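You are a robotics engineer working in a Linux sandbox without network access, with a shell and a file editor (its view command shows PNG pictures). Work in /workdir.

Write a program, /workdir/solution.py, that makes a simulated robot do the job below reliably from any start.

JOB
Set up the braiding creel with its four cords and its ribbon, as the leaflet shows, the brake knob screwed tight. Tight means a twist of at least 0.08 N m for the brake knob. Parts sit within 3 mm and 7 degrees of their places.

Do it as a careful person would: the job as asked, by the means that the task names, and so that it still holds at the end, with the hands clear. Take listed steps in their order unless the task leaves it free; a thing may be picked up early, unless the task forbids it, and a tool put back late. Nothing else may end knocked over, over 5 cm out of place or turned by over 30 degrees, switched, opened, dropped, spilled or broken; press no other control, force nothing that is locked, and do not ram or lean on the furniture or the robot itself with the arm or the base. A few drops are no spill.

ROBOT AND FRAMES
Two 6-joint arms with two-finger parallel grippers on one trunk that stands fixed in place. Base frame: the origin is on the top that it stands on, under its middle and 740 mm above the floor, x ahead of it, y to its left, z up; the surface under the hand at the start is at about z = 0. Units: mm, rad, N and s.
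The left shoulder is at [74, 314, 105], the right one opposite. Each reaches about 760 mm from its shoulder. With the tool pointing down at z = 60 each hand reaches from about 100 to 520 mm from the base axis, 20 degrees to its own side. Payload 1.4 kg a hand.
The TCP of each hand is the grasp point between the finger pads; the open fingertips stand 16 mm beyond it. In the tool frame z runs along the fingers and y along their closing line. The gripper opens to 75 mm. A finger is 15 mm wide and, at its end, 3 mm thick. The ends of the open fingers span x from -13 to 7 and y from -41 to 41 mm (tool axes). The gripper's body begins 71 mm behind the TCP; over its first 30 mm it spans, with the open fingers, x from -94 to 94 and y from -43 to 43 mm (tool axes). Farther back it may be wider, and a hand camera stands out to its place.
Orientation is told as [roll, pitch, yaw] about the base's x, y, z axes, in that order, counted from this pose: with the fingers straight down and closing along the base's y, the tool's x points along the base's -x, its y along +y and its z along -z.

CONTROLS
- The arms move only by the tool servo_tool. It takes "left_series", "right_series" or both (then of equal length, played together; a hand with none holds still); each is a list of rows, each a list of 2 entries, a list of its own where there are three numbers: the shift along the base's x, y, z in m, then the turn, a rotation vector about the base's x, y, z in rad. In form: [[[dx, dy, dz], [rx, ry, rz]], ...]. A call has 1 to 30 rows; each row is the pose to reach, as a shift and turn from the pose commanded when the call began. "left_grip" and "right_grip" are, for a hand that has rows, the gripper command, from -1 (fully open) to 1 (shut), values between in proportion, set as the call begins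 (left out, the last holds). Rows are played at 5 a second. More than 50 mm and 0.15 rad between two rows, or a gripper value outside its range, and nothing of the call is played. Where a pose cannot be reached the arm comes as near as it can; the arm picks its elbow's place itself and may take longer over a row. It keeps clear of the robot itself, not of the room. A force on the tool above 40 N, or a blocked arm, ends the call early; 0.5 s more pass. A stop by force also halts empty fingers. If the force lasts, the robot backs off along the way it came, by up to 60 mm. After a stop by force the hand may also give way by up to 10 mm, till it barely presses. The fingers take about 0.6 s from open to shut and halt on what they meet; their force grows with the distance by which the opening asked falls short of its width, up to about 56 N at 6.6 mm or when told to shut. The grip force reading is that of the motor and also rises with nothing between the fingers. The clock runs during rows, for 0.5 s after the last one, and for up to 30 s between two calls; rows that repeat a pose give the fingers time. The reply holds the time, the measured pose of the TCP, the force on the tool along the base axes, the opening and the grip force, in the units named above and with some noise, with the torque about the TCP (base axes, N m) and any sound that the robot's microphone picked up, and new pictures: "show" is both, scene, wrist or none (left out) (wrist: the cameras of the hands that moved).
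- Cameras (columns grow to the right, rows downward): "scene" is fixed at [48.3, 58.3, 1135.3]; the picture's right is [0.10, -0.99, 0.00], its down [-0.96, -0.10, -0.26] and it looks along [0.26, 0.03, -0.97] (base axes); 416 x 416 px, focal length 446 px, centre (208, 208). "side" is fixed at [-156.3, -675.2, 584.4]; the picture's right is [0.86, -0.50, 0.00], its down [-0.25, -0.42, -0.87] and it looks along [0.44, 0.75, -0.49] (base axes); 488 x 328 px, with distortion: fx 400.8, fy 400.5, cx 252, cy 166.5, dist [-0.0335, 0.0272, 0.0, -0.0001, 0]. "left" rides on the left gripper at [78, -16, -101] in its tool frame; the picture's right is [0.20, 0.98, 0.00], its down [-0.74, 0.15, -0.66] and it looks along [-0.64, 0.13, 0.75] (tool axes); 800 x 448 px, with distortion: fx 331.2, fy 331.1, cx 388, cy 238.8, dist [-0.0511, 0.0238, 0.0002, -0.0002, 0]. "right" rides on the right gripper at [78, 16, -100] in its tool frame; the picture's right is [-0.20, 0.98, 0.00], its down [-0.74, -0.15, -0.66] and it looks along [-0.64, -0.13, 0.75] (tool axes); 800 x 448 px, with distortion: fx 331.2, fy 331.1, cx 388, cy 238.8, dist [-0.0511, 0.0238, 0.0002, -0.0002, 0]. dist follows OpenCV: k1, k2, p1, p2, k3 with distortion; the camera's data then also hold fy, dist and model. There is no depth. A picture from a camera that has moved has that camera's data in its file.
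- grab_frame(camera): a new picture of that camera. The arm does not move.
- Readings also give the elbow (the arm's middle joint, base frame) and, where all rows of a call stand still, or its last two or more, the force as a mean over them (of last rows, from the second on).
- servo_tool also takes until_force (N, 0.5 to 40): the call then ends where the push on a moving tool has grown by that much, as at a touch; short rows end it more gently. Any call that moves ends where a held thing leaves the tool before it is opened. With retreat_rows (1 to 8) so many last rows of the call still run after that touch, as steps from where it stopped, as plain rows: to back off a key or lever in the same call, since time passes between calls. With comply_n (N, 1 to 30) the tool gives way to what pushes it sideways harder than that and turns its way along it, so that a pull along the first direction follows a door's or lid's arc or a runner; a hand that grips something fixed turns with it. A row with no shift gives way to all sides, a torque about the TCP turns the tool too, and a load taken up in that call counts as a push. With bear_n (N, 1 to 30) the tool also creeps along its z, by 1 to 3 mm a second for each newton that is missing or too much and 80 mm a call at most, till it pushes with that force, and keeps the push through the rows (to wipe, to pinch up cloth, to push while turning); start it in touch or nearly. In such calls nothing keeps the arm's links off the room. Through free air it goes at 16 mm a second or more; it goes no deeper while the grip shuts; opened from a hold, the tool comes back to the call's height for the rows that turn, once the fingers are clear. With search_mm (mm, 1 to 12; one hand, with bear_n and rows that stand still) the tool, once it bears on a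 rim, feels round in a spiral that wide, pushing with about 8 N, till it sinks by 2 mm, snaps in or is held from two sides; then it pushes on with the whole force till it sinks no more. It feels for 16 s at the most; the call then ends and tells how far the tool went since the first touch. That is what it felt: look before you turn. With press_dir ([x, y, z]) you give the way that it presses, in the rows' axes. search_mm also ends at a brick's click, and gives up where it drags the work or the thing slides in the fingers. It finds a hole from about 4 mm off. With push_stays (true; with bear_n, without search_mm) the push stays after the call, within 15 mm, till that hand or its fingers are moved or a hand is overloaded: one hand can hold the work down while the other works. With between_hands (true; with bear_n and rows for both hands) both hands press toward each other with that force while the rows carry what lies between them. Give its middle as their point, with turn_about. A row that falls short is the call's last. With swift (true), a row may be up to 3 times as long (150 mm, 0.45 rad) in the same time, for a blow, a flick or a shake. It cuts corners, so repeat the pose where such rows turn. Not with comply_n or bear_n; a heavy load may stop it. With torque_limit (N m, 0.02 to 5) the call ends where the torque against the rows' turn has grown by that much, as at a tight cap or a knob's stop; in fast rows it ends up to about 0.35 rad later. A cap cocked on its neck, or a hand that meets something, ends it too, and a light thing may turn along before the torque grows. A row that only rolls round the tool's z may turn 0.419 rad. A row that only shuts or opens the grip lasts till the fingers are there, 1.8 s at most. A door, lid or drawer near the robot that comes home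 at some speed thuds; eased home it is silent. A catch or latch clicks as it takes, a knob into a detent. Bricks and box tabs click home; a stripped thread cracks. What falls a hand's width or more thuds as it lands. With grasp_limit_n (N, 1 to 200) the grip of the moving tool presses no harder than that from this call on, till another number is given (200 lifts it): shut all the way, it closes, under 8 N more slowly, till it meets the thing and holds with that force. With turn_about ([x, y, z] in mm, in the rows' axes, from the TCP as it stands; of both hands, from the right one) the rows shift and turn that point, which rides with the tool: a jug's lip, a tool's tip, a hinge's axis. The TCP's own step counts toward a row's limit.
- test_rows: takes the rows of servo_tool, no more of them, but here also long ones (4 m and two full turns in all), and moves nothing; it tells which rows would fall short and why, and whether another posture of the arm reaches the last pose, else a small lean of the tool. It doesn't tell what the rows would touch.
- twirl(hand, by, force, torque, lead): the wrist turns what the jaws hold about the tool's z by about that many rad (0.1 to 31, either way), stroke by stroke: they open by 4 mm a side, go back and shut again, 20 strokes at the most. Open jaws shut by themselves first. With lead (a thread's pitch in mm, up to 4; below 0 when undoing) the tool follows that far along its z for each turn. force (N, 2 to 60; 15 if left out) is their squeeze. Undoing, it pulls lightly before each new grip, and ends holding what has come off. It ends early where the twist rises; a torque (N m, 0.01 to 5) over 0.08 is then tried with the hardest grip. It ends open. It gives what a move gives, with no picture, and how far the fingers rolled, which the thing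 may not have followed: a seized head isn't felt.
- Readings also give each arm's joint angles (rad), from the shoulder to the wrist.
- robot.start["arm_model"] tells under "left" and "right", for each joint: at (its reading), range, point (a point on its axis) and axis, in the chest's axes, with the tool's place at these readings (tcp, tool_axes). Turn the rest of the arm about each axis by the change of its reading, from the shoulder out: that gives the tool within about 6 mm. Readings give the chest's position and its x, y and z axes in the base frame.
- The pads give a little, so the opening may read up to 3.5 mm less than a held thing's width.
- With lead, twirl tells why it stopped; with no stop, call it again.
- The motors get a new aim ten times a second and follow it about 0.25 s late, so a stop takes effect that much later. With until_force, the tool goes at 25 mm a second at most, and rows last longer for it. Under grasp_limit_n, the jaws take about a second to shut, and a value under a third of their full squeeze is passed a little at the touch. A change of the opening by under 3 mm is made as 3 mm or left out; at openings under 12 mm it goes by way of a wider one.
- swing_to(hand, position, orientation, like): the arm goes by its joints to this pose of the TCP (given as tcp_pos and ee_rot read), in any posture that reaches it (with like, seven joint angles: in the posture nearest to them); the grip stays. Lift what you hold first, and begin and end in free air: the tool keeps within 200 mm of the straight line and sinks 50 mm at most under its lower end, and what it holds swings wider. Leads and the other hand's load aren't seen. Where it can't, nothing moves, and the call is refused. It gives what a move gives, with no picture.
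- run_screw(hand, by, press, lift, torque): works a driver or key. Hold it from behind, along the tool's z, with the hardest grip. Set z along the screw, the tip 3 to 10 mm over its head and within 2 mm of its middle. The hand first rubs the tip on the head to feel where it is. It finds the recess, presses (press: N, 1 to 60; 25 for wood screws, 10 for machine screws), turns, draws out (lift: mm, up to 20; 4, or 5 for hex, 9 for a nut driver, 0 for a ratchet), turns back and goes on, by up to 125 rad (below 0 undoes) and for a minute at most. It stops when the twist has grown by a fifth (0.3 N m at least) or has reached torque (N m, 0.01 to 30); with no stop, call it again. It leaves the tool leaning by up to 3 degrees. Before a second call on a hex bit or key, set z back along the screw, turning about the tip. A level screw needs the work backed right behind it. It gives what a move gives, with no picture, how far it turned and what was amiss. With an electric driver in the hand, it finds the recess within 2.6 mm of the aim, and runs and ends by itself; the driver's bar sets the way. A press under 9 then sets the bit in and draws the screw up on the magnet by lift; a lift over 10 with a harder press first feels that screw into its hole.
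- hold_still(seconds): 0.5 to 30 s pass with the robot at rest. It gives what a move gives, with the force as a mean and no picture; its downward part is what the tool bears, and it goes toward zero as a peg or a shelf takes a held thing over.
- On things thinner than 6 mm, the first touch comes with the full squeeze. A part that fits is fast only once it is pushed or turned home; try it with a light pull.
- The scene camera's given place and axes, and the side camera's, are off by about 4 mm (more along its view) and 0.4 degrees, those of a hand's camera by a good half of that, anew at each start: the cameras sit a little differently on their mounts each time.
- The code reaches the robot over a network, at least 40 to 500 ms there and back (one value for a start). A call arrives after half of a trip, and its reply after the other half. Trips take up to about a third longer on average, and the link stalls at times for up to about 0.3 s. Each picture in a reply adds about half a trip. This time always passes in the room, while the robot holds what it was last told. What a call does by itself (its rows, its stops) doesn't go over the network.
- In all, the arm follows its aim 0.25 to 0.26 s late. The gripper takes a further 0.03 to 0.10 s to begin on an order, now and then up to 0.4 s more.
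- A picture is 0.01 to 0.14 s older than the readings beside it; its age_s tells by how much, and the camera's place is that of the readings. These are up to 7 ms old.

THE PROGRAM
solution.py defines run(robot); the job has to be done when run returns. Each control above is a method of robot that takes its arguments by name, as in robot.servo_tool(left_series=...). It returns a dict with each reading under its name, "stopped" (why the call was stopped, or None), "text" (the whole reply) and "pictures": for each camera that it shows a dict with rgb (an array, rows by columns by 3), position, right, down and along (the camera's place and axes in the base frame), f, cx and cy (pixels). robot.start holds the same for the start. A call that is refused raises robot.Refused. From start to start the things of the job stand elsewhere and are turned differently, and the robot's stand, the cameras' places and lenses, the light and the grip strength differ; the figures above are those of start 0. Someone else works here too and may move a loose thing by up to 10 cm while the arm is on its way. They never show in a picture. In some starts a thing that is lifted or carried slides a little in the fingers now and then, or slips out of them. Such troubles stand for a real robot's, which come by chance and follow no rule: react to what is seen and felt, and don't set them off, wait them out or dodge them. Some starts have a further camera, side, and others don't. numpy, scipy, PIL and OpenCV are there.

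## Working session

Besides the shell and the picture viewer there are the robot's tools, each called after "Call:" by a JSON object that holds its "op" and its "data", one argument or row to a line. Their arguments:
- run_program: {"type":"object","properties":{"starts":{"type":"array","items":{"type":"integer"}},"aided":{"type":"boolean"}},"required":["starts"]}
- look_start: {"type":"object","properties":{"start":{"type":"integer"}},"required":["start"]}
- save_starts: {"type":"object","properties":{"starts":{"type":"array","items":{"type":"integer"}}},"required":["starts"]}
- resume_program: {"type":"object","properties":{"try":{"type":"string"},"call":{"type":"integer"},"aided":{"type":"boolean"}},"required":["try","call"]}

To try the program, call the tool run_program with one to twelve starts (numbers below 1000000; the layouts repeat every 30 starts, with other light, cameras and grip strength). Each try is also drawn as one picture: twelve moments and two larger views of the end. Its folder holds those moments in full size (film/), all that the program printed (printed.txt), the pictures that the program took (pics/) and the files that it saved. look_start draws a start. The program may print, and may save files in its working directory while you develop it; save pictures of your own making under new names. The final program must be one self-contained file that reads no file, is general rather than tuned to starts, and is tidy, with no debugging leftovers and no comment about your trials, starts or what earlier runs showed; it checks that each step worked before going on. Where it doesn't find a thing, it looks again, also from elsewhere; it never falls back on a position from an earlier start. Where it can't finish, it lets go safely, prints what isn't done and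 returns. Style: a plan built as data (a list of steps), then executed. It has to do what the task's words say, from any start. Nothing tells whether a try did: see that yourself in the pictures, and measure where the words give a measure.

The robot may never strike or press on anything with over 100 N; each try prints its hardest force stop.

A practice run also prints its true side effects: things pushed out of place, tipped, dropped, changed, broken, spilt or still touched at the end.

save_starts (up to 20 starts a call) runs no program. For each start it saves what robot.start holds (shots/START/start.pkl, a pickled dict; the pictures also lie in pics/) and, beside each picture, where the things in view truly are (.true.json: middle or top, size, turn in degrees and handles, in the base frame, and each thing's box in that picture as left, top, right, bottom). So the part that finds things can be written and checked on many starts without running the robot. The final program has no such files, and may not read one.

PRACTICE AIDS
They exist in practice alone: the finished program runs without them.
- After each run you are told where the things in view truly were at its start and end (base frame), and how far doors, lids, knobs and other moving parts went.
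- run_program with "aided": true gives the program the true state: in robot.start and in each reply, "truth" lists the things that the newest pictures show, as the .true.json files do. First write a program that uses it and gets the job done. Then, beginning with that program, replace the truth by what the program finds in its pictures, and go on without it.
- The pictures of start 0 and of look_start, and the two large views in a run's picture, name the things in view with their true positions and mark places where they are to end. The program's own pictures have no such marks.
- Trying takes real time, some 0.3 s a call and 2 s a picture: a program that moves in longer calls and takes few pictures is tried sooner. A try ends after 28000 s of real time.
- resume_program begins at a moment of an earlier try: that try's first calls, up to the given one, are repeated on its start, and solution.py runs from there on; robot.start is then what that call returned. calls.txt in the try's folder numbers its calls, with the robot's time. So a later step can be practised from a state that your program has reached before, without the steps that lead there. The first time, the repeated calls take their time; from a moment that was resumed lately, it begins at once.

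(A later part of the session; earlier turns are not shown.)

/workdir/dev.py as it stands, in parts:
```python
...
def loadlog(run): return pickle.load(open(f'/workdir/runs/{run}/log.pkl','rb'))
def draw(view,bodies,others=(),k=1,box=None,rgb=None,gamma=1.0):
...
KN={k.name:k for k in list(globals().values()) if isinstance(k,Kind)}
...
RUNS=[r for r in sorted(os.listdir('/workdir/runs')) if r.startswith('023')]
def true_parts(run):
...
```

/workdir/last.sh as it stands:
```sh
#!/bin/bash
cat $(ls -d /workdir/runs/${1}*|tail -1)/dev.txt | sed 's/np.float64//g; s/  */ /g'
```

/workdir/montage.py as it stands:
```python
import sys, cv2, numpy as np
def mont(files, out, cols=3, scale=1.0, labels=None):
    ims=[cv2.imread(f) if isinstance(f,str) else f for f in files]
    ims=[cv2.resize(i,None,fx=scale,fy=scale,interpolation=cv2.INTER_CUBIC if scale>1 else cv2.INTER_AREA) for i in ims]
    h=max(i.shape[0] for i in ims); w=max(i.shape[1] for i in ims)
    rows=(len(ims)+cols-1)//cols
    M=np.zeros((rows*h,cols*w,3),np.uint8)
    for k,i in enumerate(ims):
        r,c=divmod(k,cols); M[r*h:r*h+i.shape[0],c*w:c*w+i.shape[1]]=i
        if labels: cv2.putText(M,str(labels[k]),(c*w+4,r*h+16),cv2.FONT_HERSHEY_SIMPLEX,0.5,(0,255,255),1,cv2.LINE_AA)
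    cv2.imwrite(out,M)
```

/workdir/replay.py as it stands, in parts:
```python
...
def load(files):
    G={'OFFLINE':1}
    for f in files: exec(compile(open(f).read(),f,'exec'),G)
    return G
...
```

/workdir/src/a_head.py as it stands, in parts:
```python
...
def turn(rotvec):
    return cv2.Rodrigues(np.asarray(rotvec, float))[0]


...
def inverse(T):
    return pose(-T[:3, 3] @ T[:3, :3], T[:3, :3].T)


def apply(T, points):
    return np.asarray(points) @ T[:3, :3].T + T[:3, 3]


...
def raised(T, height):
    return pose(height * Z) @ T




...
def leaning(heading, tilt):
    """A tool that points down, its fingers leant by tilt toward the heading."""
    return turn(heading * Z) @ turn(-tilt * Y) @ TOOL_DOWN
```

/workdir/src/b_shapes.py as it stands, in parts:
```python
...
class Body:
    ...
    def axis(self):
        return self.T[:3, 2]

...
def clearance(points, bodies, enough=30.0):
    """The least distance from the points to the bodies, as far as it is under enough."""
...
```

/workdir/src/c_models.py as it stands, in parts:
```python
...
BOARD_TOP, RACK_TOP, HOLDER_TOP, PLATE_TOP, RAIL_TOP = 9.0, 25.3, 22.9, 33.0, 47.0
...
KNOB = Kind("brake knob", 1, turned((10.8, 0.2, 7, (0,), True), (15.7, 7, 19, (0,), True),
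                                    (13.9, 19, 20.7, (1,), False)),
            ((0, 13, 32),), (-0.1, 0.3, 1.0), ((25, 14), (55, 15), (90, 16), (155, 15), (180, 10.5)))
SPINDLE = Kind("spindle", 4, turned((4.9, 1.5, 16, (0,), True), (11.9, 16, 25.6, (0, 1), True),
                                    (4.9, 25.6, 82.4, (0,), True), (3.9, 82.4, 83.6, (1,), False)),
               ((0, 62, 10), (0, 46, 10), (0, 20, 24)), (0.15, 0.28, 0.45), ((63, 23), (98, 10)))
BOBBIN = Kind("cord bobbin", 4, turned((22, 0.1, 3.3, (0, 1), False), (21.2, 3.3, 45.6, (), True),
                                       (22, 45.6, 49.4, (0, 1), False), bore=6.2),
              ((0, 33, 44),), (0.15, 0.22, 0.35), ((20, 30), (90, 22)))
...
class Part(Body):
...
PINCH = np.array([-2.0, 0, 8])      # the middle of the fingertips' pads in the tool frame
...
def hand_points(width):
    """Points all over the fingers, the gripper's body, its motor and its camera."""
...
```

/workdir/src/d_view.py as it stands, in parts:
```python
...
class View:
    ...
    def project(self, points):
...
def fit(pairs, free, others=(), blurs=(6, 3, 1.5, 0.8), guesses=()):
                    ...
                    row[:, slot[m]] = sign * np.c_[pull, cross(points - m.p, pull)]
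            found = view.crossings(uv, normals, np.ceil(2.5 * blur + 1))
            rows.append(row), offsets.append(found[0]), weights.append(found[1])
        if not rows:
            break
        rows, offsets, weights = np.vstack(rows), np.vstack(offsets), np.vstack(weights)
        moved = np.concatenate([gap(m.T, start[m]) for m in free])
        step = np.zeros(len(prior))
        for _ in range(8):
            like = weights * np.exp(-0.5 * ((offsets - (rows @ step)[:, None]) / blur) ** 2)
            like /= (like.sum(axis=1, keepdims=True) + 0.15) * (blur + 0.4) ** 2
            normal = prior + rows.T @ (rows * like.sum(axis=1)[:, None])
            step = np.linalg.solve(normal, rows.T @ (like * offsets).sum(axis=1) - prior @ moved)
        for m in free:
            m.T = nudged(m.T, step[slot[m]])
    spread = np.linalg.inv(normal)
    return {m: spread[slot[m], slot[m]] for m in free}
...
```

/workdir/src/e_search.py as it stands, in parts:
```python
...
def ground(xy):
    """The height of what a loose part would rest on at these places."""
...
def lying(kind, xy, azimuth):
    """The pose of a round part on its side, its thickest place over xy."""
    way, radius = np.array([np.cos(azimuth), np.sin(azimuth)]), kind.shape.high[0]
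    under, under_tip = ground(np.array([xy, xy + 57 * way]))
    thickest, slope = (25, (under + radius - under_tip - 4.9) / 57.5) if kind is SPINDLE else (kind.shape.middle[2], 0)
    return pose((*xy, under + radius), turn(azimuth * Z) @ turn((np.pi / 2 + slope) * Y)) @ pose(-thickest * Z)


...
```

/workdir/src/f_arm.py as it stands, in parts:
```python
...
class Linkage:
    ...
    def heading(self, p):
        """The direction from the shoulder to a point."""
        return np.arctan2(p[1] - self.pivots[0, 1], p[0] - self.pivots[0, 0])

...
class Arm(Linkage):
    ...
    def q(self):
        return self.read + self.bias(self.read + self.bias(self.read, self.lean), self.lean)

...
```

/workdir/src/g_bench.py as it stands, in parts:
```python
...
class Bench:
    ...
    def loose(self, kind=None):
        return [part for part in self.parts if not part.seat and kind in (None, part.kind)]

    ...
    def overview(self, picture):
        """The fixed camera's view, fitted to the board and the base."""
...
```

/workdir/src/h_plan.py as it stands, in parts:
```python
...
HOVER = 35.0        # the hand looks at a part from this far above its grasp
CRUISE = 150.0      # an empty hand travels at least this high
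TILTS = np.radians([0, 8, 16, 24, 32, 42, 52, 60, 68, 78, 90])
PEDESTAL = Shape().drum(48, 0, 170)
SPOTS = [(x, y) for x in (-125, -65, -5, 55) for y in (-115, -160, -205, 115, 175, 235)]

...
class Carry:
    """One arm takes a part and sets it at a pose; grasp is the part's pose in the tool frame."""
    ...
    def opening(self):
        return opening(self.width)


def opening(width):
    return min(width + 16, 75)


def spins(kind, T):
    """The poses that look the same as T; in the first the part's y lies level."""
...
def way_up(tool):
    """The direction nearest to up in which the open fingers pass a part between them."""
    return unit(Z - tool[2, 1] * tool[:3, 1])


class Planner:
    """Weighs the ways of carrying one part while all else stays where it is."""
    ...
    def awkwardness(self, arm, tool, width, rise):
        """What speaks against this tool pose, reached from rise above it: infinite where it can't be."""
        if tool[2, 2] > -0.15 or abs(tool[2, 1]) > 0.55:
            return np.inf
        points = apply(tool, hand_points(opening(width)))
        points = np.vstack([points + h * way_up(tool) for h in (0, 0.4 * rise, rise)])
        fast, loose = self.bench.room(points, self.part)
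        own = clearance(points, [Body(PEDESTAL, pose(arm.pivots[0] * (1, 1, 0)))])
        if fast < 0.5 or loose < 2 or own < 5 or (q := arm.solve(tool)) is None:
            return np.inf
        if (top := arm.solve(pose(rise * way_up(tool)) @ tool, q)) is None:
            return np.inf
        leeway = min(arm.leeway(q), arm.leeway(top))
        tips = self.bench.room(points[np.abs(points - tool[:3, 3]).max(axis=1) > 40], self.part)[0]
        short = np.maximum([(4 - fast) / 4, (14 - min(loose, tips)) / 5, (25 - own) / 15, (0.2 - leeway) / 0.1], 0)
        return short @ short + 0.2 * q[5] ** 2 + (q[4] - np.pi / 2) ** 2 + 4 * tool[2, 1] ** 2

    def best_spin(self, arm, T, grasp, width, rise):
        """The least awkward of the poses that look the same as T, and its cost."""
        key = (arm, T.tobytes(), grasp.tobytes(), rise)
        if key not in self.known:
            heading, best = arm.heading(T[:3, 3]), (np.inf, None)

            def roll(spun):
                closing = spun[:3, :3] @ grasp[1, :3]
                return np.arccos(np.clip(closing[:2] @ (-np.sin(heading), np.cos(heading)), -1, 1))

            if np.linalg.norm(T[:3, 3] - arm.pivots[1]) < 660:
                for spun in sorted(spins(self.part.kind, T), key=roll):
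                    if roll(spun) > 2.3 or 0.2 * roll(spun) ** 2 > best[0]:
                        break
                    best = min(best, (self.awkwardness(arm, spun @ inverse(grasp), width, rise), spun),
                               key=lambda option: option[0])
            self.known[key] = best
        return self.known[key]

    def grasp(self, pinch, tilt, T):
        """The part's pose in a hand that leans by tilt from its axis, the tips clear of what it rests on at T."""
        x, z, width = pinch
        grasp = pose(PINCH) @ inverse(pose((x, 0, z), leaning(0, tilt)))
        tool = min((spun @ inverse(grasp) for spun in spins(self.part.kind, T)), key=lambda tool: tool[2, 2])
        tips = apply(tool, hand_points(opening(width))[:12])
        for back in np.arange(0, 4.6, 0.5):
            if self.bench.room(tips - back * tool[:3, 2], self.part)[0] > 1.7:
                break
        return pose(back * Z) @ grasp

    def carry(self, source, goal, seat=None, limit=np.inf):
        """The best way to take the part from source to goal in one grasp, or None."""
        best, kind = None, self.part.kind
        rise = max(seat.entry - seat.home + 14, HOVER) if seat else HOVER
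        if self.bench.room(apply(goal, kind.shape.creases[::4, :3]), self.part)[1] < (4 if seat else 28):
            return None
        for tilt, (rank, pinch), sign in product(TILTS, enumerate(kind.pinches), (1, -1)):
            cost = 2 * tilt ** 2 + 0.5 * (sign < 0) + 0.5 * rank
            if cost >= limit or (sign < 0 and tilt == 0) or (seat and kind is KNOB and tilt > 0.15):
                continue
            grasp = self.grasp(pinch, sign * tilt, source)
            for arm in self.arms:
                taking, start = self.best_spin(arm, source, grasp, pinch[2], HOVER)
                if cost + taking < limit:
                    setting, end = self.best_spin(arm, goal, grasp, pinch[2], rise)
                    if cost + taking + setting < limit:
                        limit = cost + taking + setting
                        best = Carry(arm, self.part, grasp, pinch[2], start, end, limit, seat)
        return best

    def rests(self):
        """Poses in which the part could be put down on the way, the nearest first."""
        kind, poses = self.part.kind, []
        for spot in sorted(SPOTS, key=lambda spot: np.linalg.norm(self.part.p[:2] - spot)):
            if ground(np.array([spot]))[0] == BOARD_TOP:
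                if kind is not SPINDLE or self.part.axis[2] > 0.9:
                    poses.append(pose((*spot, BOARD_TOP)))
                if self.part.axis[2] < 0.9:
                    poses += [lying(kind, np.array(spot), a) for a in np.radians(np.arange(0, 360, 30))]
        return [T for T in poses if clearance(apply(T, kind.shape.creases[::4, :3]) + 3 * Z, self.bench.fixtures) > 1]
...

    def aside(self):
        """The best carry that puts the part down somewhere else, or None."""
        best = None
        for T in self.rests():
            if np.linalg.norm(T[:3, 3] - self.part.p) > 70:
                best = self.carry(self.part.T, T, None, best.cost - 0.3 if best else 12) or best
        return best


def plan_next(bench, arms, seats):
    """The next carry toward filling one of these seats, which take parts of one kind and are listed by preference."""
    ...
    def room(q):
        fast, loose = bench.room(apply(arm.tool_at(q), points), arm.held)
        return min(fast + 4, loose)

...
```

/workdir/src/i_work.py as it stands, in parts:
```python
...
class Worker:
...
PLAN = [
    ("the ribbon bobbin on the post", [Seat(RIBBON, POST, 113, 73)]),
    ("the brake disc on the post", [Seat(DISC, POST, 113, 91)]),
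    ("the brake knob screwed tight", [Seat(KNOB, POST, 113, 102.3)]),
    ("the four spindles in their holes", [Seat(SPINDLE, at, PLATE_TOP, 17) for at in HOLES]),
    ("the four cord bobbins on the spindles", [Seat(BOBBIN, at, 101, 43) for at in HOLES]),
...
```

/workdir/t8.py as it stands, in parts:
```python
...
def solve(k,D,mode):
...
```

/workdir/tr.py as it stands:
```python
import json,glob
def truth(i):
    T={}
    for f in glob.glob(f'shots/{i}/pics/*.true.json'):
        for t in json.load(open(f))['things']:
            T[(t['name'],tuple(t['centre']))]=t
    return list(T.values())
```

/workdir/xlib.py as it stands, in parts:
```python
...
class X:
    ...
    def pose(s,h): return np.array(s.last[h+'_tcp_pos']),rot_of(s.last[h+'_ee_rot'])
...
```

```bash
cd /workdir && python - <<'EOF'
import re
p='src/h_plan.py'; s=open(p).read()
old=s[s.index('    def grasp(self, pinch, tilt, T):'):s.index('    def aside(self):')]
new='''    def grasp(self, pinch, tilt, T):
        """The part's pose in a hand that leans by tilt from its axis, the tips clear of what it rests on at T."""
        key = (pinch, tilt, *T[2, 2:].round(2))
        if key not in self.known:
            x, z, width = pinch
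            grasp = pose(PINCH) @ inverse(pose((x, 0, z), leaning(0, tilt)))
            tool = min((spun @ inverse(grasp) for spun in spins(self.part.kind, T)), key=lambda tool: tool[2, 2])
            tips = apply(tool, hand_points(opening(width))[:12])
            for back in np.arange(0, 4.6, 0.5):
                if self.bench.room(tips - back * tool[:3, 2], self.part)[0] > 1.7:
                    break
            self.known[key] = pose(back * Z) @ grasp
        return self.known[key]

    def carry(self, source, goal, seat=None, limit=np.inf):
        """The best way to take the part from source to goal in one grasp, or None."""
        best, kind, order = None, self.part.kind, -1 if seat else 1
        ends = [(source, HOVER), (goal, max(seat.entry - seat.home + 14, HOVER) if seat else HOVER)]
        if self.bench.room(apply(goal, kind.shape.creases[::4, :3]), self.part)[1] < (4 if seat else 28):
            return None
        for tilt, (rank, pinch), sign, arm in product(TILTS, enumerate(kind.pinches), (1, -1), self.arms):
            cost, poses = 2 * tilt ** 2 + 0.5 * (sign < 0) + 0.5 * rank, []
            if cost >= limit or (sign < 0 and tilt == 0) or (seat and kind is KNOB and tilt > 0.15):
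                continue
            grasp = self.grasp(pinch, sign * tilt, source)
            for T, rise in ends[::order]:
                if cost < limit:
                    more, spun = self.best_spin(arm, T, grasp, pinch[2], rise)
                    cost, poses = cost + more, poses + [spun]
            if cost < limit:
                best, limit = Carry(arm, self.part, grasp, pinch[2], *poses[::order], cost, seat), cost
        return best

    def rests(self):
        """Poses in which the part could be put down on the way, the nearest first; a lying one points at an arm."""
        kind, poses = self.part.kind, []
        for spot in sorted(np.array(SPOTS), key=lambda spot: np.linalg.norm(self.part.p[:2] - spot)):
            if ground(spot[None])[0] == BOARD_TOP:
                if kind is not SPINDLE or self.part.axis[2] > 0.9:
                    poses.append(pose((*spot, BOARD_TOP)))
                if self.part.axis[2] < 0.9:
                    poses += [lying(kind, spot, self.arms[0].heading(spot) + np.pi + a) for a in (0, -0.6, 0.6)]
        return [T for T in poses if clearance(apply(T, kind.shape.creases[::4, :3]) + 3 * Z, self.bench.fixtures) > 1]

    def relay(self, seat, limit):
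        """The first of the best two carries that take the part to the seat, or None."""
        best = None
        for T in self.rests():
            way = 1.5 + (np.linalg.norm(self.part.p - T[:3, 3]) + np.linalg.norm(T[:2, 3] - seat.at)) / 400
            first = self.carry(self.part.T, T, None, limit - way)
            second = first and self.carry(T, seat.T, seat, limit - way - first.cost)
            if second:
                best = first
                limit = best.cost = way + first.cost + second.cost
        return best

'''
s=s.replace(old,new); open(p,'w').write(s)
EOF
cat > t35.py <<'EOF'
from dev import *
import time,sys
class R:
    def __init__(s,n): s.start=pickle.load(open(f'shots/{n%30}/start.pkl','rb'))
def showc(c):
    f=lambda T:np.degrees(c.arm.solve(T@inverse(c.grasp))[5]).round()
    return '%s%s t%d p%d r%d/%d c%.1f%s'%(c.part.kind.name.split()[-1][:2],c.arm.side[0].upper(),np.degrees(np.arctan2(-c.grasp[0,2],-c.grasp[2,2])).round(),c.width,f(c.source),f(c.goal),c.cost,'' if c.seat else '>%s'%c.goal[:2,3].round().astype(int))
def setup(run):
    w=Worker(R(int(run[9:]))); B=w.bench; P=true_parts(run); found=[Part(KN[n],T) for n,T in pickle.load(open(f'v/found_{run}.pkl','rb'))]
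    for p in P:
        if p.t['tilt']>5:
            c=[f for f in found if f.kind is p.kind and np.linalg.norm(f.middle-p.c)<8]
            az=np.arctan2(c[0].axis[1],c[0].axis[0]) if c else (0 if p.t['tilt']>90 or p.kind is BOBBIN else -np.pi/2)
            p.T=pose(p.c,turn(az*Z)@turn(np.radians(p.t['tilt'])*Y))@pose(-p.shape.middle); p.flat=False
            print('   ',p.kind.name,p.c.round(),p.t['tilt'],np.degrees(az).round(),bool(c))
    B.parts=P; B.leaflet.T=pose((179,-60,0))
    for l in loadlog(run):
        for t in (l[2].get('truth') or []) if isinstance(l[2],dict) else []:
            if t['name']=='leaflet': lf=t
            if t['name']=='creel base': cb=t
    B.leaflet.T=pose((lf['centre'][0]-cb['centre'][0]-96,lf['centre'][1]-cb['centre'][1],0),turn(np.radians(lf['yaw']+90)*Z)); print('    leaflet',B.leaflet.p,lf['yaw'])
    return w,B,P
if __name__=='__main__':
  for run in RUNS[int(sys.argv[1]):int(sys.argv[2])]:
    w,B,P=setup(run); s=run[9:]; t=time.time()
    try:
      for name,seats in PLAN:
        for _ in range(12):
            empty=[x for x in seats if all(p.seat is not x for p in P)]
            if not empty: break
            t1=time.time(); c=plan_next(B,w.arms,empty); s+=' | '+showc(c)+(' (%.0fs)'%(time.time()-t1) if time.time()-t1>5 else ''); c.part.T,c.part.seat=c.goal,c.seat
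    except Trouble as e: s+=' !!! '+str(e)
    print(s,'%.0fs'%(time.time()-t),flush=True)
EOF
export OMP_NUM_THREADS=1 OPENBLAS_NUM_THREADS=1; (timeout 560 python t35.py 0 5 > v/o1.txt 2>&1 &  timeout 560 python t35.py 5 10 > v/o2.txt 2>&1; wait); cat v/o1.txt v/o2.txt
```

```text
    spindle [ 51. 280.  19.] 97 93.0 True
    leaflet [179. -60.   0.] -90.0
37 | boR t32 p56 r49/-1 c1.5 | diR t0 p38 r35/25 c4.0>[  -5 -205] | diL t8 p38 r6/-6 c0.6 | knR t0 p32 r1/4 c2.6>[ -65 -205] | knL t8 p32 r-2/-6 c0.0 | spL t16 p10 r-2/6 c0.2 | spL t8 p10 r-6/1 c0.0 | spL t16 p10 r-6/-5 c0.2 | spL t68 p10 r50/34 c11.8 (6s) | boL t16 p44 r-2/6 c0.2 | boL t16 p44 r-5/1 c0.2 | boL t8 p44 r33/-5 c0.1 | boL t16 p44 r25/-3 c0.4 | coL t32 p8 r-38/40 c1.1 20s
    spindle [112.  81.  33.] 61 -90.0 False
    leaflet [184. -52.   0.] -90.0
39 | boL t32 p56 r22/-3 c1.2 | diR t8 p38 r-4/-6 c3.9>[  -5 -160] | diL t8 p38 r2/-3 c0.6 | knR t0 p32 r4/0 c3.5>[ -65 -160] | knL t8 p32 r7/-3 c0.6 | spL t16 p10 r-1/-6 c0.2 | spL t16 p10 r-3/5 c0.2 | spL t16 p10 r7/-2 c0.2 | spL t-60 p10 r100/-59 c5.5 | boL t24 p44 r1/-21 c0.4 | boL t16 p44 r0/5 c0.2 | boL t8 p44 r5/-2 c0.0 | boL t8 p44 r-6/-3 c0.0 | coR t16 p8 r-83/51 c1.2 18s
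    cord bobbin [171. 287.  32.] 23 -4.0 True
    spindle [149.  68.  17.] 100 -47.0 True
    leaflet [178. -52.   0.] -90.0
43 | boR t32 p56 r-45/6 c1.4 | diR t0 p38 r4/-2 c4.2>[ -65 -160] | diL t8 p38 r7/-2 c0.8 | knR t8 p32 r3/-32 c3.8>[  -5 -115] | knL t8 p32 r-2/-2 c1.1 | spL t24 p10 r-2/-20 c0.4 | spL t16 p10 r2/6 c0.2 | spR t32 p10 r0/-1 c0.6 | boL t0 p44 r3/17 c0.0>[-125  115] | boL t0 p44 r17/3 c0.0>[-125  235] | boL t42 p44 r-14/-2 c1.1>[ -5 115] | boL t0 p44 r12/17 c0.0>[-125  115] | boL t0 p44 r17/12 c0.0>[ -5 115] | boL t0 p44 r12/17 c0.0>[-125  115] | boL t0 p44 r17/12 c0.0>[ -5 115] | boL t0 p44 r12/17 c0.0>[-125  115] | boL t0 p44 r17/12 c0.0>[ -5 115] | boL t24 p44 r-2/-20 c0.4 | boL t16 p44 r3/6 c0.2 | boL t8 p44 r6/-1 c0.0 | boL t8 p44 r-6/-2 c0.0 | coR t16 p8 r-85/49 c1.0 50s
    spindle [-41. 107.  19.] 97 -165.0 True
    leaflet [ 191. -101.    0.] -90.0
44 | boL t24 p56 r26/-4 c0.7 | diR t0 p38 r-51/12 c4.1>[  55 -205] | diL t8 p38 r4/-4 c0.6 | knR t24 p32 r13/5 c3.0>[  -5 -205] | knL t8 p32 r-4/-4 c0.0 | spL t8 p10 r-3/7 c0.0 | spL t8 p10 r-2/1 c0.0 | spL t8 p10 r-2/-2 c0.2 | boL t0 p44 r-28/-4 c0.1>[ -65 -115] | spL t-78 p24 r20/34 c11.8>[ -43 -217] (7s) | spR t60 p10 r-57/0 c3.2 | boL t16 p44 r-4/7 c0.2 | boL t8 p44 r-1/1 c0.0 | boL t8 p44 r-4/-2 c0.2 | boL t16 p44 r53/-40 c0.5 | coL t24 p8 r-34/45 c0.7 25s
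    spindle [82. 81. 32.] 62 -86.0 True
    leaflet [193. -87.   0.] -89.0
45 | boL t24 p56 r11/-4 c0.6 | diR t0 p38 r-6/-2 c4.3>[ -65 -160] | diL t8 p38 r5/-4 c0.9 | knR t16 p32 r-1/-18 c4.2>[  -5 -115] | knL t8 p32 r-4/-4 c1.6 | spL t24 p10 r0/-22 c0.4 | spL t16 p10 r1/4 c0.2 | spL t16 p10 r-1/-3 c0.2 | spL t-68 p10 r102/-56 c6.1 | boL t24 p44 r0/-22 c0.6 | boL t16 p44 r-4/4 c0.2 | boL t8 p44 r-5/-3 c0.0 | boL t8 p44 r6/-5 c0.0 | coR t24 p8 r-87/50 c1.3 24s
    brake knob [  58. -512.   14.] 28 -89.0 True
    leaflet [178.  -8.   0.] -91.0
47 | boR t32 p56 r-25/0 c1.3 | diR t0 p38 r3/5 c4.0>[ -65 -205] | diL t8 p38 r-3/7 c0.6 | knR t8 p32 r51/5 c3.3>[ -65 -205] | knL t8 p32 r-3/7 c0.0 | spL t16 p10 r1/5 c0.2 | spL t8 p10 r-2/0 c0.1 | spL t16 p10 r2/7 c0.2 | spL t16 p10 r6/-6 c0.2 | boL t16 p44 r3/5 c0.2 | boL t16 p44 r-5/0 c0.2 | boL t8 p44 r5/7 c0.0 | boL t8 p44 r36/-5 c0.1 | coL t32 p8 r-39/38 c1.1 14s
    spindle [190. 160.  10.] 97 6.0 True
    leaflet [179. -60.   0.] -90.0
50 | boR t24 p56 r-5/-3 c0.6 | diR t0 p38 r-5/-1 c3.6>[ -65 -205] | diL t8 p38 r2/2 c0.6 | knR t0 p32 r-6/-1 c2.9>[ -65 -205] | knL t8 p32 r2/2 c0.1 | spL t16 p10 r3/-2 c0.2 | spL t8 p10 r6/-6 c0.0 | spL t16 p10 r5/6 c0.2 | boL t0 p44 r33/5 c0.1>[ -5 235] | boL t0 p44 r-2/34 c0.1>[-125  115] | boL t0 p44 r34/14 c0.1>[ -5 115] | boL t0 p44 r14/34 c0.1>[-125  115] | boL t0 p44 r34/14 c0.1>[ -5 115] | boL t0 p44 r14/34 c0.1>[-125  115] | boL t0 p44 r34/14 c0.1>[ -5 115] | boL t0 p44 r14/34 c0.1>[-125  115] | boL t0 p44 r34/14 c0.1>[ -5 115] | boL t16 p44 r1/-2 c0.2 | boL t16 p44 r-3/9 c0.2 | boL t8 p44 r6/5 c0.0 | boL t8 p44 r-46/6 c0.2 | coR t16 p8 r-84/55 c0.9 44s
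    cord bobbin [182. 300.  29.] 14 0.0 False
    spindle [189. 192.  10.] 98 0.0 False
    leaflet [186. -49.   0.] -90.0
52 | boR t16 p56 r-6/-10 c3.8>[  55 -205] | boL t16 p56 r-4/4 c0.4 | diR t0 p38 r2/14 c3.8>[ -65 -205] | diL t8 p38 r6/4 c0.6 | knR t16 p32 r-3/-1 c3.1>[  -5 -160] | knL t8 p32 r-3/4 c0.3 | spL t16 p10 r-2/3 c0.2 | spL t8 p10 r-4/-2 c0.1 | spL t16 p10 r4/3 c0.2 | boL t42 p44 r-4/12 c1.1>[ -5 235] | boL t0 p44 r-2/3 c0.0>[-125  115] | boL t0 p44 r3/5 c0.0>[-65 175] | boL t0 p44 r5/3 c0.0>[-125  115] | boL t0 p44 r3/5 c0.0>[-65 175] | boL t0 p44 r5/3 c0.0>[-125  115] | boL t0 p44 r3/5 c0.0>[-65 175] | boL t0 p44 r5/3 c0.0>[-125  115] | boL t0 p44 r3/5 c0.0>[-65 175] | boL t24 p44 r-5/-27 c0.4 | boL t16 p44 r5/-2 c0.2 | boL t8 p44 r-13/3 c0.1 | boL t8 p44 r-3/-12 c0.0 | coR t32 p8 r-82/56 c1.8 48s
    cord bobbin [177. 231.  30.] 16 0.0 True
    spindle [186. 155.  15.] 104 0.0 False
    leaflet [189. -74.   0.] -92.0
54 | boR t32 p56 r31/0 c1.3 | diR t0 p38 r0/5 c4.0>[ -65 -205] | diL t8 p38 r-3/-7 c0.6 | knR t0 p32 r11/5 c2.4>[ -65 -205] | knL t8 p32 r-3/-7 c0.0 | spL t16 p10 r6/5 c0.2 | spL t16 p10 r-6/0 c0.2 | spL t16 p10 r7/-6 c0.2 | boL t32 p44 r-11/-5 c0.6>[ -5 235] | boL t8 p44 r-2/5 c0.0>[  -5 -205] | boL t0 p44 r-4/4 c0.0>[-65 175] | boL t0 p44 r4/42 c0.1>[-125  115] | boL t0 p44 r42/4 c0.1>[-65 175] | boL t0 p44 r4/42 c0.1>[-125  115] | boL t0 p44 r42/4 c0.1>[-65 175] | boL t0 p44 r4/42 c0.1>[-125  115] | boL t0 p44 r42/4 c0.1>[-65 175] | boL t16 p44 r-2/5 c0.2 | boL t16 p44 r4/0 c0.2 | boL t8 p44 r5/-6 c0.0 | boL t8 p44 r5/-4 c0.0 | coL t32 p8 r-38/39 c1.1 42s
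    spindle [230. 327.  10.] 97 -2.0 True
    leaflet [206. -59.   0.] -90.0
63 | boR t32 p56 r-55/7 c1.6 | diR t0 p38 r-4/-2 c3.9>[ -65 -160] | diL t8 p38 r-3/2 c0.6 | knR t24 p32 r5/-3 c3.5>[  -5 -115] | knL t8 p32 r-13/2 c0.5 | spL t16 p10 r6/-3 c0.2 (5s) | spL t16 p10 r-6/-6 c0.2 (5s) | spR t24 p10 r-7/0 c0.4 | boL t8 p44 r-3/-6 c0.0>[ -5 235] | boL t0 p44 r1/14 c0.0>[ -5 115] | boL t8 p44 r1/-3 c0.0>[-125  115] | boL t0 p44 r22/4 c0.0>[-125  235] | boL t0 p44 r-14/14 c0.0>[ -5 115] | boL t0 p44 r14/6 c0.0>[-65 175] | boL t0 p44 r6/22 c0.0>[-125  115] | boL t0 p44 r22/6 c0.0>[-65 175] | boL t0 p44 r6/22 c0.0>[-125  115] | boL t24 p44 r5/-17 c0.4 | boL t16 p44 r-6/9 c0.2 | boL t8 p44 r-3/4 c0.0 | boL t8 p44 r32/3 c0.1 | coR t16 p8 r-86/50 c0.9 51s
```

```bash
cd /workdir && python - <<'EOF'
p='src/h_plan.py'; s=open(p).read()
s=s.replace("TILTS = np.radians([0, 8, 16, 24, 32, 42, 52, 60, 68, 78, 90])","TILTS = np.radians([0, 8, 16, 24, 32, 42, 52, 60, 68, 78, 88, 98, 110, 122, 134])")
s=s.replace("""        return short @ short + 0.2 * q[5] ** 2 + (q[4] - np.pi / 2) ** 2 + 4 * tool[2, 1] ** 2
""","""        bends = np.array([np.arccos(-tool[2, 2]), q[4] - np.pi / 2, 0.45 * q[5], 2 * tool[2, 1]])
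        return short @ short + bends @ bends
""")
old=s[s.index('    def carry(self, source'):s.index('    def aside(self):')]
new='''    def carry(self, source, goal, seat=None, limit=np.inf):
        """The best way to take the part from source to goal in one grasp, or None."""
        best, kind, order = None, self.part.kind, -1 if seat else 1
        ends = [(source, HOVER), (goal, max(seat.entry - seat.home + 14, HOVER) if seat else HOVER)]
        slants = np.arccos(np.clip([source[2, 2], goal[2, 2]], -1, 1))
        if self.bench.room(apply(goal, kind.shape.creases[::4, :3]), self.part)[1] < (4 if seat else 28):
            return None
        for tilt, (rank, pinch), sign, arm in product(sorted(TILTS, key=lambda tilt: abs(tilt - slants.mean())),
                                                      enumerate(kind.pinches), (1, -1), self.arms):
            costs, poses = np.r_[(tilt - slants) ** 2, 0.5 * (sign < 0) + 0.5 * rank], [None, None]
            if costs.max() > 1.7 or (sign < 0 and tilt == 0) or (seat and kind is KNOB and tilt > 0.15):
                continue
            for end in (0, 1)[::order]:
                if costs.sum() < limit:
                    grasp = self.grasp(pinch, sign * tilt, source)
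                    costs[end], poses[end] = self.best_spin(arm, grasp, pinch[2], *ends[end])
            if costs.sum() < limit:
                limit = costs.sum()
                best = Carry(arm, self.part, grasp, pinch[2], *poses, limit, seat)
        return best

    def rests(self):
        """Poses in which the part could be put down on the way, the nearest to the middle first."""
        kind, poses = self.part.kind, []
        for spot in np.array(SPOTS):
            if ground(spot[None])[0] == BOARD_TOP:
                if kind is not SPINDLE or self.part.axis[2] > 0.9:
                    poses.append(pose((*spot, BOARD_TOP)))
                if self.part.axis[2] < 0.9:
                    poses += [lying(kind, spot, a) for a in np.radians(np.arange(0, 360, 30))]
        return [T for T in poses if clearance(apply(T, kind.shape.creases[::4, :3]) + 3 * Z, self.bench.fixtures) > 1]

    def relay(self, seat, limit):
        """The first of the best two carries that take the part to the seat, or None."""
        best = None
        for tried, T in enumerate(self.rests()):
            if best and best.cost < 3 + 0.08 * tried:
                break
            way = 1.5 + (np.linalg.norm(self.part.p - T[:3, 3]) + np.linalg.norm(T[:2, 3] - seat.at)) / 400
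            first = self.carry(self.part.T, T, None, limit - way)
            second = first and self.carry(T, seat.T, seat, limit - way - first.cost)
            if second:
                best = first
                limit = best.cost = way + first.cost + second.cost
        return best

'''
s=s.replace(old,new)
s=s.replace("def best_spin(self, arm, T, grasp, width, rise):","def best_spin(self, arm, grasp, width, T, rise):")
s=s.replace("SPOTS = [(x, y) for x in (-125, -65, -5, 55) for y in (-115, -160, -205, 115, 175, 235)]","SPOTS = [(x, y) for y in (-160, -205, -115, 175, 235, 115) for x in (-65, -5, -125, 55)]")
s=s.replace('"""Poses in which the part could be put down on the way, the nearest to the middle first."""','"""Poses in which the part could be put down on the way."""')
open(p,'w').write(s)
s=open('t35.py').read()
s=s.replace("for name,seats in PLAN:","for name,seats in PLAN[3:4] if len(sys.argv)>3 else PLAN:").replace("range(12)","range(8)")
s=s.replace("s=run[9:]; t=time.time()","s=run[9:]; t=time.time()\n    if len(sys.argv)>3:\n      for _,(x,) in PLAN[:3]: p=B.loose(x.kind)[0]; p.T,p.seat=x.T,x")
s=s.replace("'' if c.seat else '>%s'%c.goal[:2,3].round().astype(int))","'' if c.seat else '>%s az%d'%(c.goal[:2,3].round().astype(int),np.degrees(np.arctan2(c.goal[1,2],c.goal[0,2]))))")
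open('t35.py','w').write(s)
EOF
export OMP_NUM_THREADS=1 OPENBLAS_NUM_THREADS=1; (timeout 560 python t35.py 0 5 s > v/o1.txt 2>&1 &  timeout 560 python t35.py 6 10 s > v/o2.txt 2>&1; wait); cat v/o1.txt v/o2.txt | grep -v "^    "
```

```text
37 | spL t16 p10 r-2/6 c0.2 | spL t8 p10 r-6/1 c0.0 | spL t16 p10 r-6/-5 c0.2 | spL t98 p10 r62/27 c6.5>[-146 -148] az-30 (8s) | spR t68 p10 r64/14 c2.7 13s
39 | spL t16 p10 r-1/-6 c0.2 | spL t16 p10 r-3/5 c0.2 | spL t16 p10 r7/-2 c0.2 | spL t-68 p10 r97/-49 c4.4 7s
43 | spL t24 p10 r-2/-20 c0.4 | spL t16 p10 r2/6 c0.2 | spR t32 p10 r0/-1 c0.6 | boL t8 p44 r4/7 c0.0>[ -65 -160] az0 | boR t16 p44 r-2/2 c0.2>[  55 -160] az0 | boL t42 p44 r-14/21 c0.8>[ -65 -160] az0 | boR t8 p44 r-2/2 c0.0>[  -5 -205] az0 | boR t8 p44 r2/-2 c0.0>[ -65 -160] az0 25s
44 | spL t8 p10 r-3/7 c0.0 | spL t8 p10 r-2/1 c0.0 | spL t8 p10 r-2/-2 c0.2 | boL t0 p44 r-28/0 c0.1>[ -65 -160] az0 | spL t-98 p10 r17/15 c8.3>[  76 -172] az150 (6s) | spL t-68 p10 r17/-39 c4.0 15s
45 | spL t24 p10 r0/-22 c0.4 | spL t16 p10 r1/4 c0.2 | spL t16 p10 r-1/-3 c0.2 | spL t-68 p10 r102/-56 c4.7 12s
50 | spL t16 p10 r3/-2 c0.2 | spL t8 p10 r6/-6 c0.0 | spL t16 p10 r5/6 c0.2 | boL t8 p44 r36/-1 c0.1>[ -65 -160] az0 | boR t8 p44 r4/6 c0.0>[  55 -160] az0 | boL t8 p44 r-2/-1 c0.0>[ -65 -160] az0 | boR t0 p44 r4/6 c0.0>[  -5 -205] az0 | boL t8 p44 r-3/-1 c0.0>[ -65 -160] az0 20s
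52 | spL t16 p10 r-2/3 c0.2 | spL t8 p10 r-4/-2 c0.1 | spL t16 p10 r4/3 c0.2 | spL t134 p10 r-6/23 c11.7>[-146 -148] az-30 (7s) | spR t68 p10 r61/11 c2.6 13s
54 | spL t16 p10 r6/5 c0.2 | spL t16 p10 r-6/0 c0.2 | spL t16 p10 r7/-6 c0.2 | spL t122 p24 r-2/33 c7.5>[-146 -148] az-30 (6s) | spR t68 p10 r64/15 c2.8 12s
63 | spL t16 p10 r6/-3 c0.2 | spL t16 p10 r-6/-6 c0.2 | spR t24 p10 r-7/0 c0.4 | boL t8 p44 r-3/-3 c0.0>[ -65 -160] az0 | spL t122 p10 r-14/34 c7.3>[-146 -193] az-30 (6s) | spR t68 p10 r45/10 c2.4 24s
```

```bash
cd /workdir && cat > t36.py <<'EOF'
from t35 import *
ims=[]
for run in ('023_start43','023_start50','023_start52'):
    w,B,P=setup(run); part=[p for p in P if p.kind is SPINDLE and not p.flat][0]; pl=Planner(B,w.arms,part); arm=w.arms[0]
    st=R(int(run[9:])).start
    v=B.overview(st['pictures']['scene']); u=v.project(part.middle)
    ims.append(draw(v,[B.leaflet],B.bodies,7,(u[0]-38,u[1]-38,u[0]+38,u[1]+38),rgb=st['pictures']['scene']['rgb']))
    B.parts=[p for p in P if p is part or p.kind is BOBBIN]
    for pinch in SPINDLE.pinches:
      for tilt in TILTS[6:]:
       best=None
       for sign in (1,-1):
        g=pl.grasp(pinch,sign*tilt,part.T)
        for spun in spins(SPINDLE,part.T):
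            tool=spun@inverse(g)
            if tool[2,2]>-.15: continue
            pts=apply(tool,hand_points(opening(pinch[2]))); pts=np.vstack([pts+h*way_up(tool) for h in (0,14,35)])
            q=arm.solve(tool); q2=arm.solve(raised(tool,35))
            if q is None or q2 is None: continue
            c=(round(B.room(pts,part)[0],1),round(clearance(pts,[B.leaflet]),1),round(clearance(pts,[p for p in B.parts if p is not part]),1),sign,round(tool[2,1],2))
            if best is None or min(c[0]+1.5,c[1],c[2])>min(best[0]+1.5,best[1],best[2]): best=c
       if best: print(run[9:],pinch[1],round(np.degrees(tilt)),[float(x) for x in best])
mont(ims,'v/a.png',3)
EOF
python t36.py 2>&1 | grep -v "^52"
```

```text
    cord bobbin [171. 287.  32.] 23 -4.0 True
    spindle [149.  68.  17.] 100 -47.0 True
    leaflet [178. -52.   0.] -90.0
43 62 110 [-4.9, 6.0, 30.0, 1.0, 0.34]
43 62 122 [-2.8, 3.4, 30.0, 1.0, -0.0]
43 62 134 [-5.3, 4.9, 30.0, 1.0, -0.0]
43 46 110 [-9.8, 16.8, 30.0, 1.0, 0.34]
43 46 122 [-7.7, 14.1, 30.0, 1.0, -0.0]
43 46 134 [-7.0, -0.0, 30.0, 1.0, -0.34]
43 20 98 [-11.9, 18.5, 30.0, 1.0, 0.34]
43 20 110 [-6.8, 12.6, 30.0, 1.0, -0.0]
43 20 122 [-4.4, 0.5, 30.0, 1.0, -0.34]
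43 20 134 [-3.7, 17.4, 30.0, 1.0, -0.34]
    spindle [190. 160.  10.] 97 6.0 True
    leaflet [179. -60.   0.] -90.0
50 62 110 [-3.1, -5.6, 30.0, 1.0, -0.34]
50 62 122 [-3.3, -5.5, 30.0, 1.0, -0.34]
50 62 134 [-6.1, -5.8, 30.0, 1.0, -0.34]
50 46 110 [-3.0, -7.0, 30.0, 1.0, -0.34]
50 46 122 [-2.6, -7.5, 30.0, 1.0, -0.34]
50 46 134 [1.6, -6.7, 30.0, 1.0, -0.0]
50 20 98 [-4.1, -2.7, 30.0, 1.0, -0.34]
50 20 110 [-3.3, 2.5, 30.0, 1.0, -0.34]
50 20 122 [-0.8, 2.6, 30.0, 1.0, 0.34]
50 20 134 [-1.2, 2.5, 28.5, 1.0, -0.0]
    cord bobbin [182. 300.  29.] 14 0.0 False
    spindle [189. 192.  10.] 98 0.0 False
    leaflet [186. -49.   0.] -90.0
```

View /workdir/v/a.png

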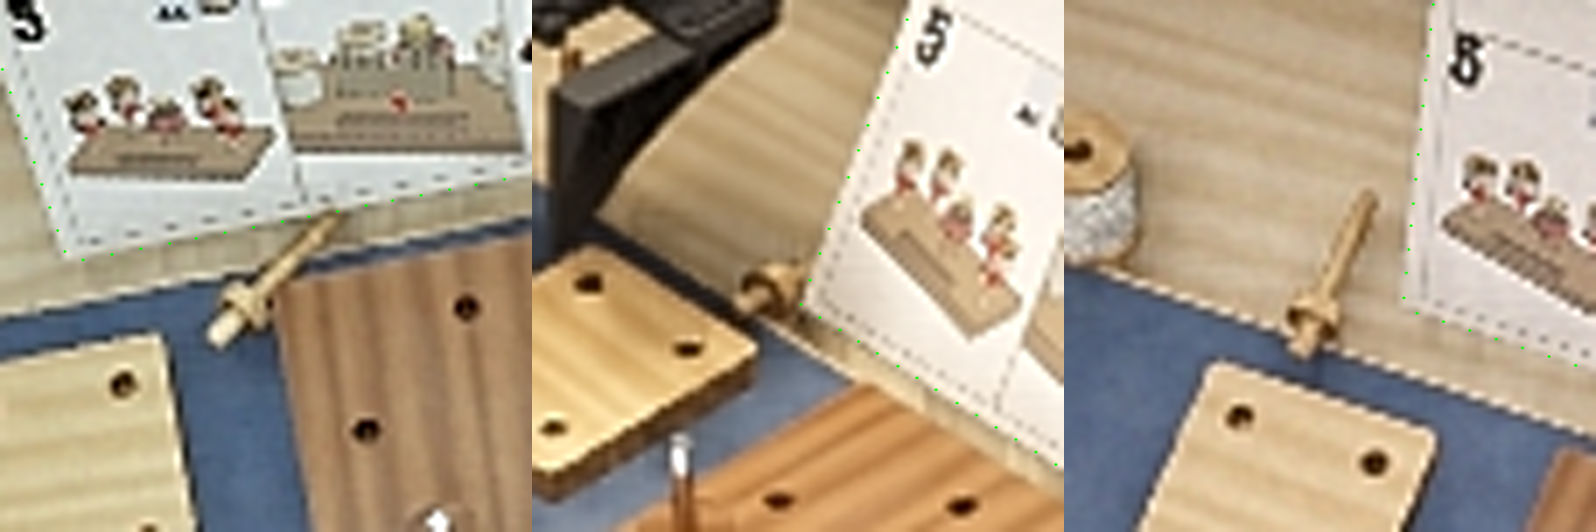

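```bash
cd /workdir && sed -i 's/((0, 62, 10), (0, 46, 10), (0, 20, 24)), (0.15/((0, 62, 10), (0, 46, 10), (0, 20, 24), (0, 6, 10)), (0.15/' src/c_models.py && python t36.py 2>&1 | grep -E "^.. 6 "; export OMP_NUM_THREADS=1 OPENBLAS_NUM_THREADS=1; (timeout 560 python t35.py 2 3 s > v/o1.txt 2>&1 &  timeout 560 python t35.py 6 7 s > v/o2.txt 2>&1; wait); cat v/o1.txt v/o2.txt | grep -v "^    "
```

```text
43 6 98 [-3.6, 24.8, 30.0, 1.0, 0.34]
43 6 110 [2.5, 19.3, 30.0, 1.0, -0.0]
43 6 122 [3.8, 30.0, 30.0, 1.0, -0.0]
43 6 134 [2.7, 30.0, 30.0, 1.0, -0.0]
50 6 98 [-3.2, -2.6, 30.0, 1.0, -0.34]
50 6 110 [1.0, 5.1, 30.0, 1.0, -0.0]
50 6 122 [-0.6, 19.1, 30.0, 1.0, -0.0]
50 6 134 [-2.0, 20.1, 12.4, 1.0, -0.0]
52 6 110 [1.8, 14.4, 30.0, 1.0, -0.0]
52 6 122 [0.1, 27.6, 30.0, 1.0, -0.0]
52 6 134 [-1.2, 28.6, 16.0, 1.0, -0.0]
43 | spL t24 p10 r-2/-20 c0.4 | spL t16 p10 r2/6 c0.2 | spR t32 p10 r0/-1 c0.6 | spL t110 p10 r-33/30 c7.2>[-146 -148] az-30 (7s) | spR t68 p10 r52/9 c2.5 19s
50 | spL t16 p10 r3/-2 c0.2 | spL t8 p10 r6/-6 c0.0 | spL t16 p10 r5/6 c0.2 | spL t110 p10 r10/38 c11.0>[-146 -148] az-30 (10s) | spR t68 p10 r57/14 c2.6 15s
```

```bash
cd /workdir && for r in 024_start0 025_start31 025_start32; do ./last.sh $r | grep "sweep" | awk '{gsub(/[\[\],]/,""); printf "%s ", ($3=="1.7"? "|" : $11)}'; echo; done
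```

```text
0.03 | 0.03 0.0 | 0.01 0.03 | 0.01 0.04 | 0.06 0.04 | 0.0 0.01 | 0.03 0.03 | 0.02 0.05 | 0.05 0.02 | 0.01 0.03 | 0.06 0.03 | 0.12 0.33 
0.03 | 0.01 0.0 | 0.02 0.0 | 0.05 0.0 | 0.0 0.01 | 0.01 0.05 | 0.03 0.03 | 0.06 0.01 | -0.01 0.06 | 0.01 0.03 | 0.06 0.04 | 0.07 0.27 
0.03 | 0.02 0.02 | 0.02 0.01 | 0.02 0.05 | 0.09 0.04 | 0.05 0.05 | 0.04 0.05 | 0.02 0.06 | 0.05 0.04 | 0.06 0.04 | 0.05 0.05 | 0.1 0.22 
```

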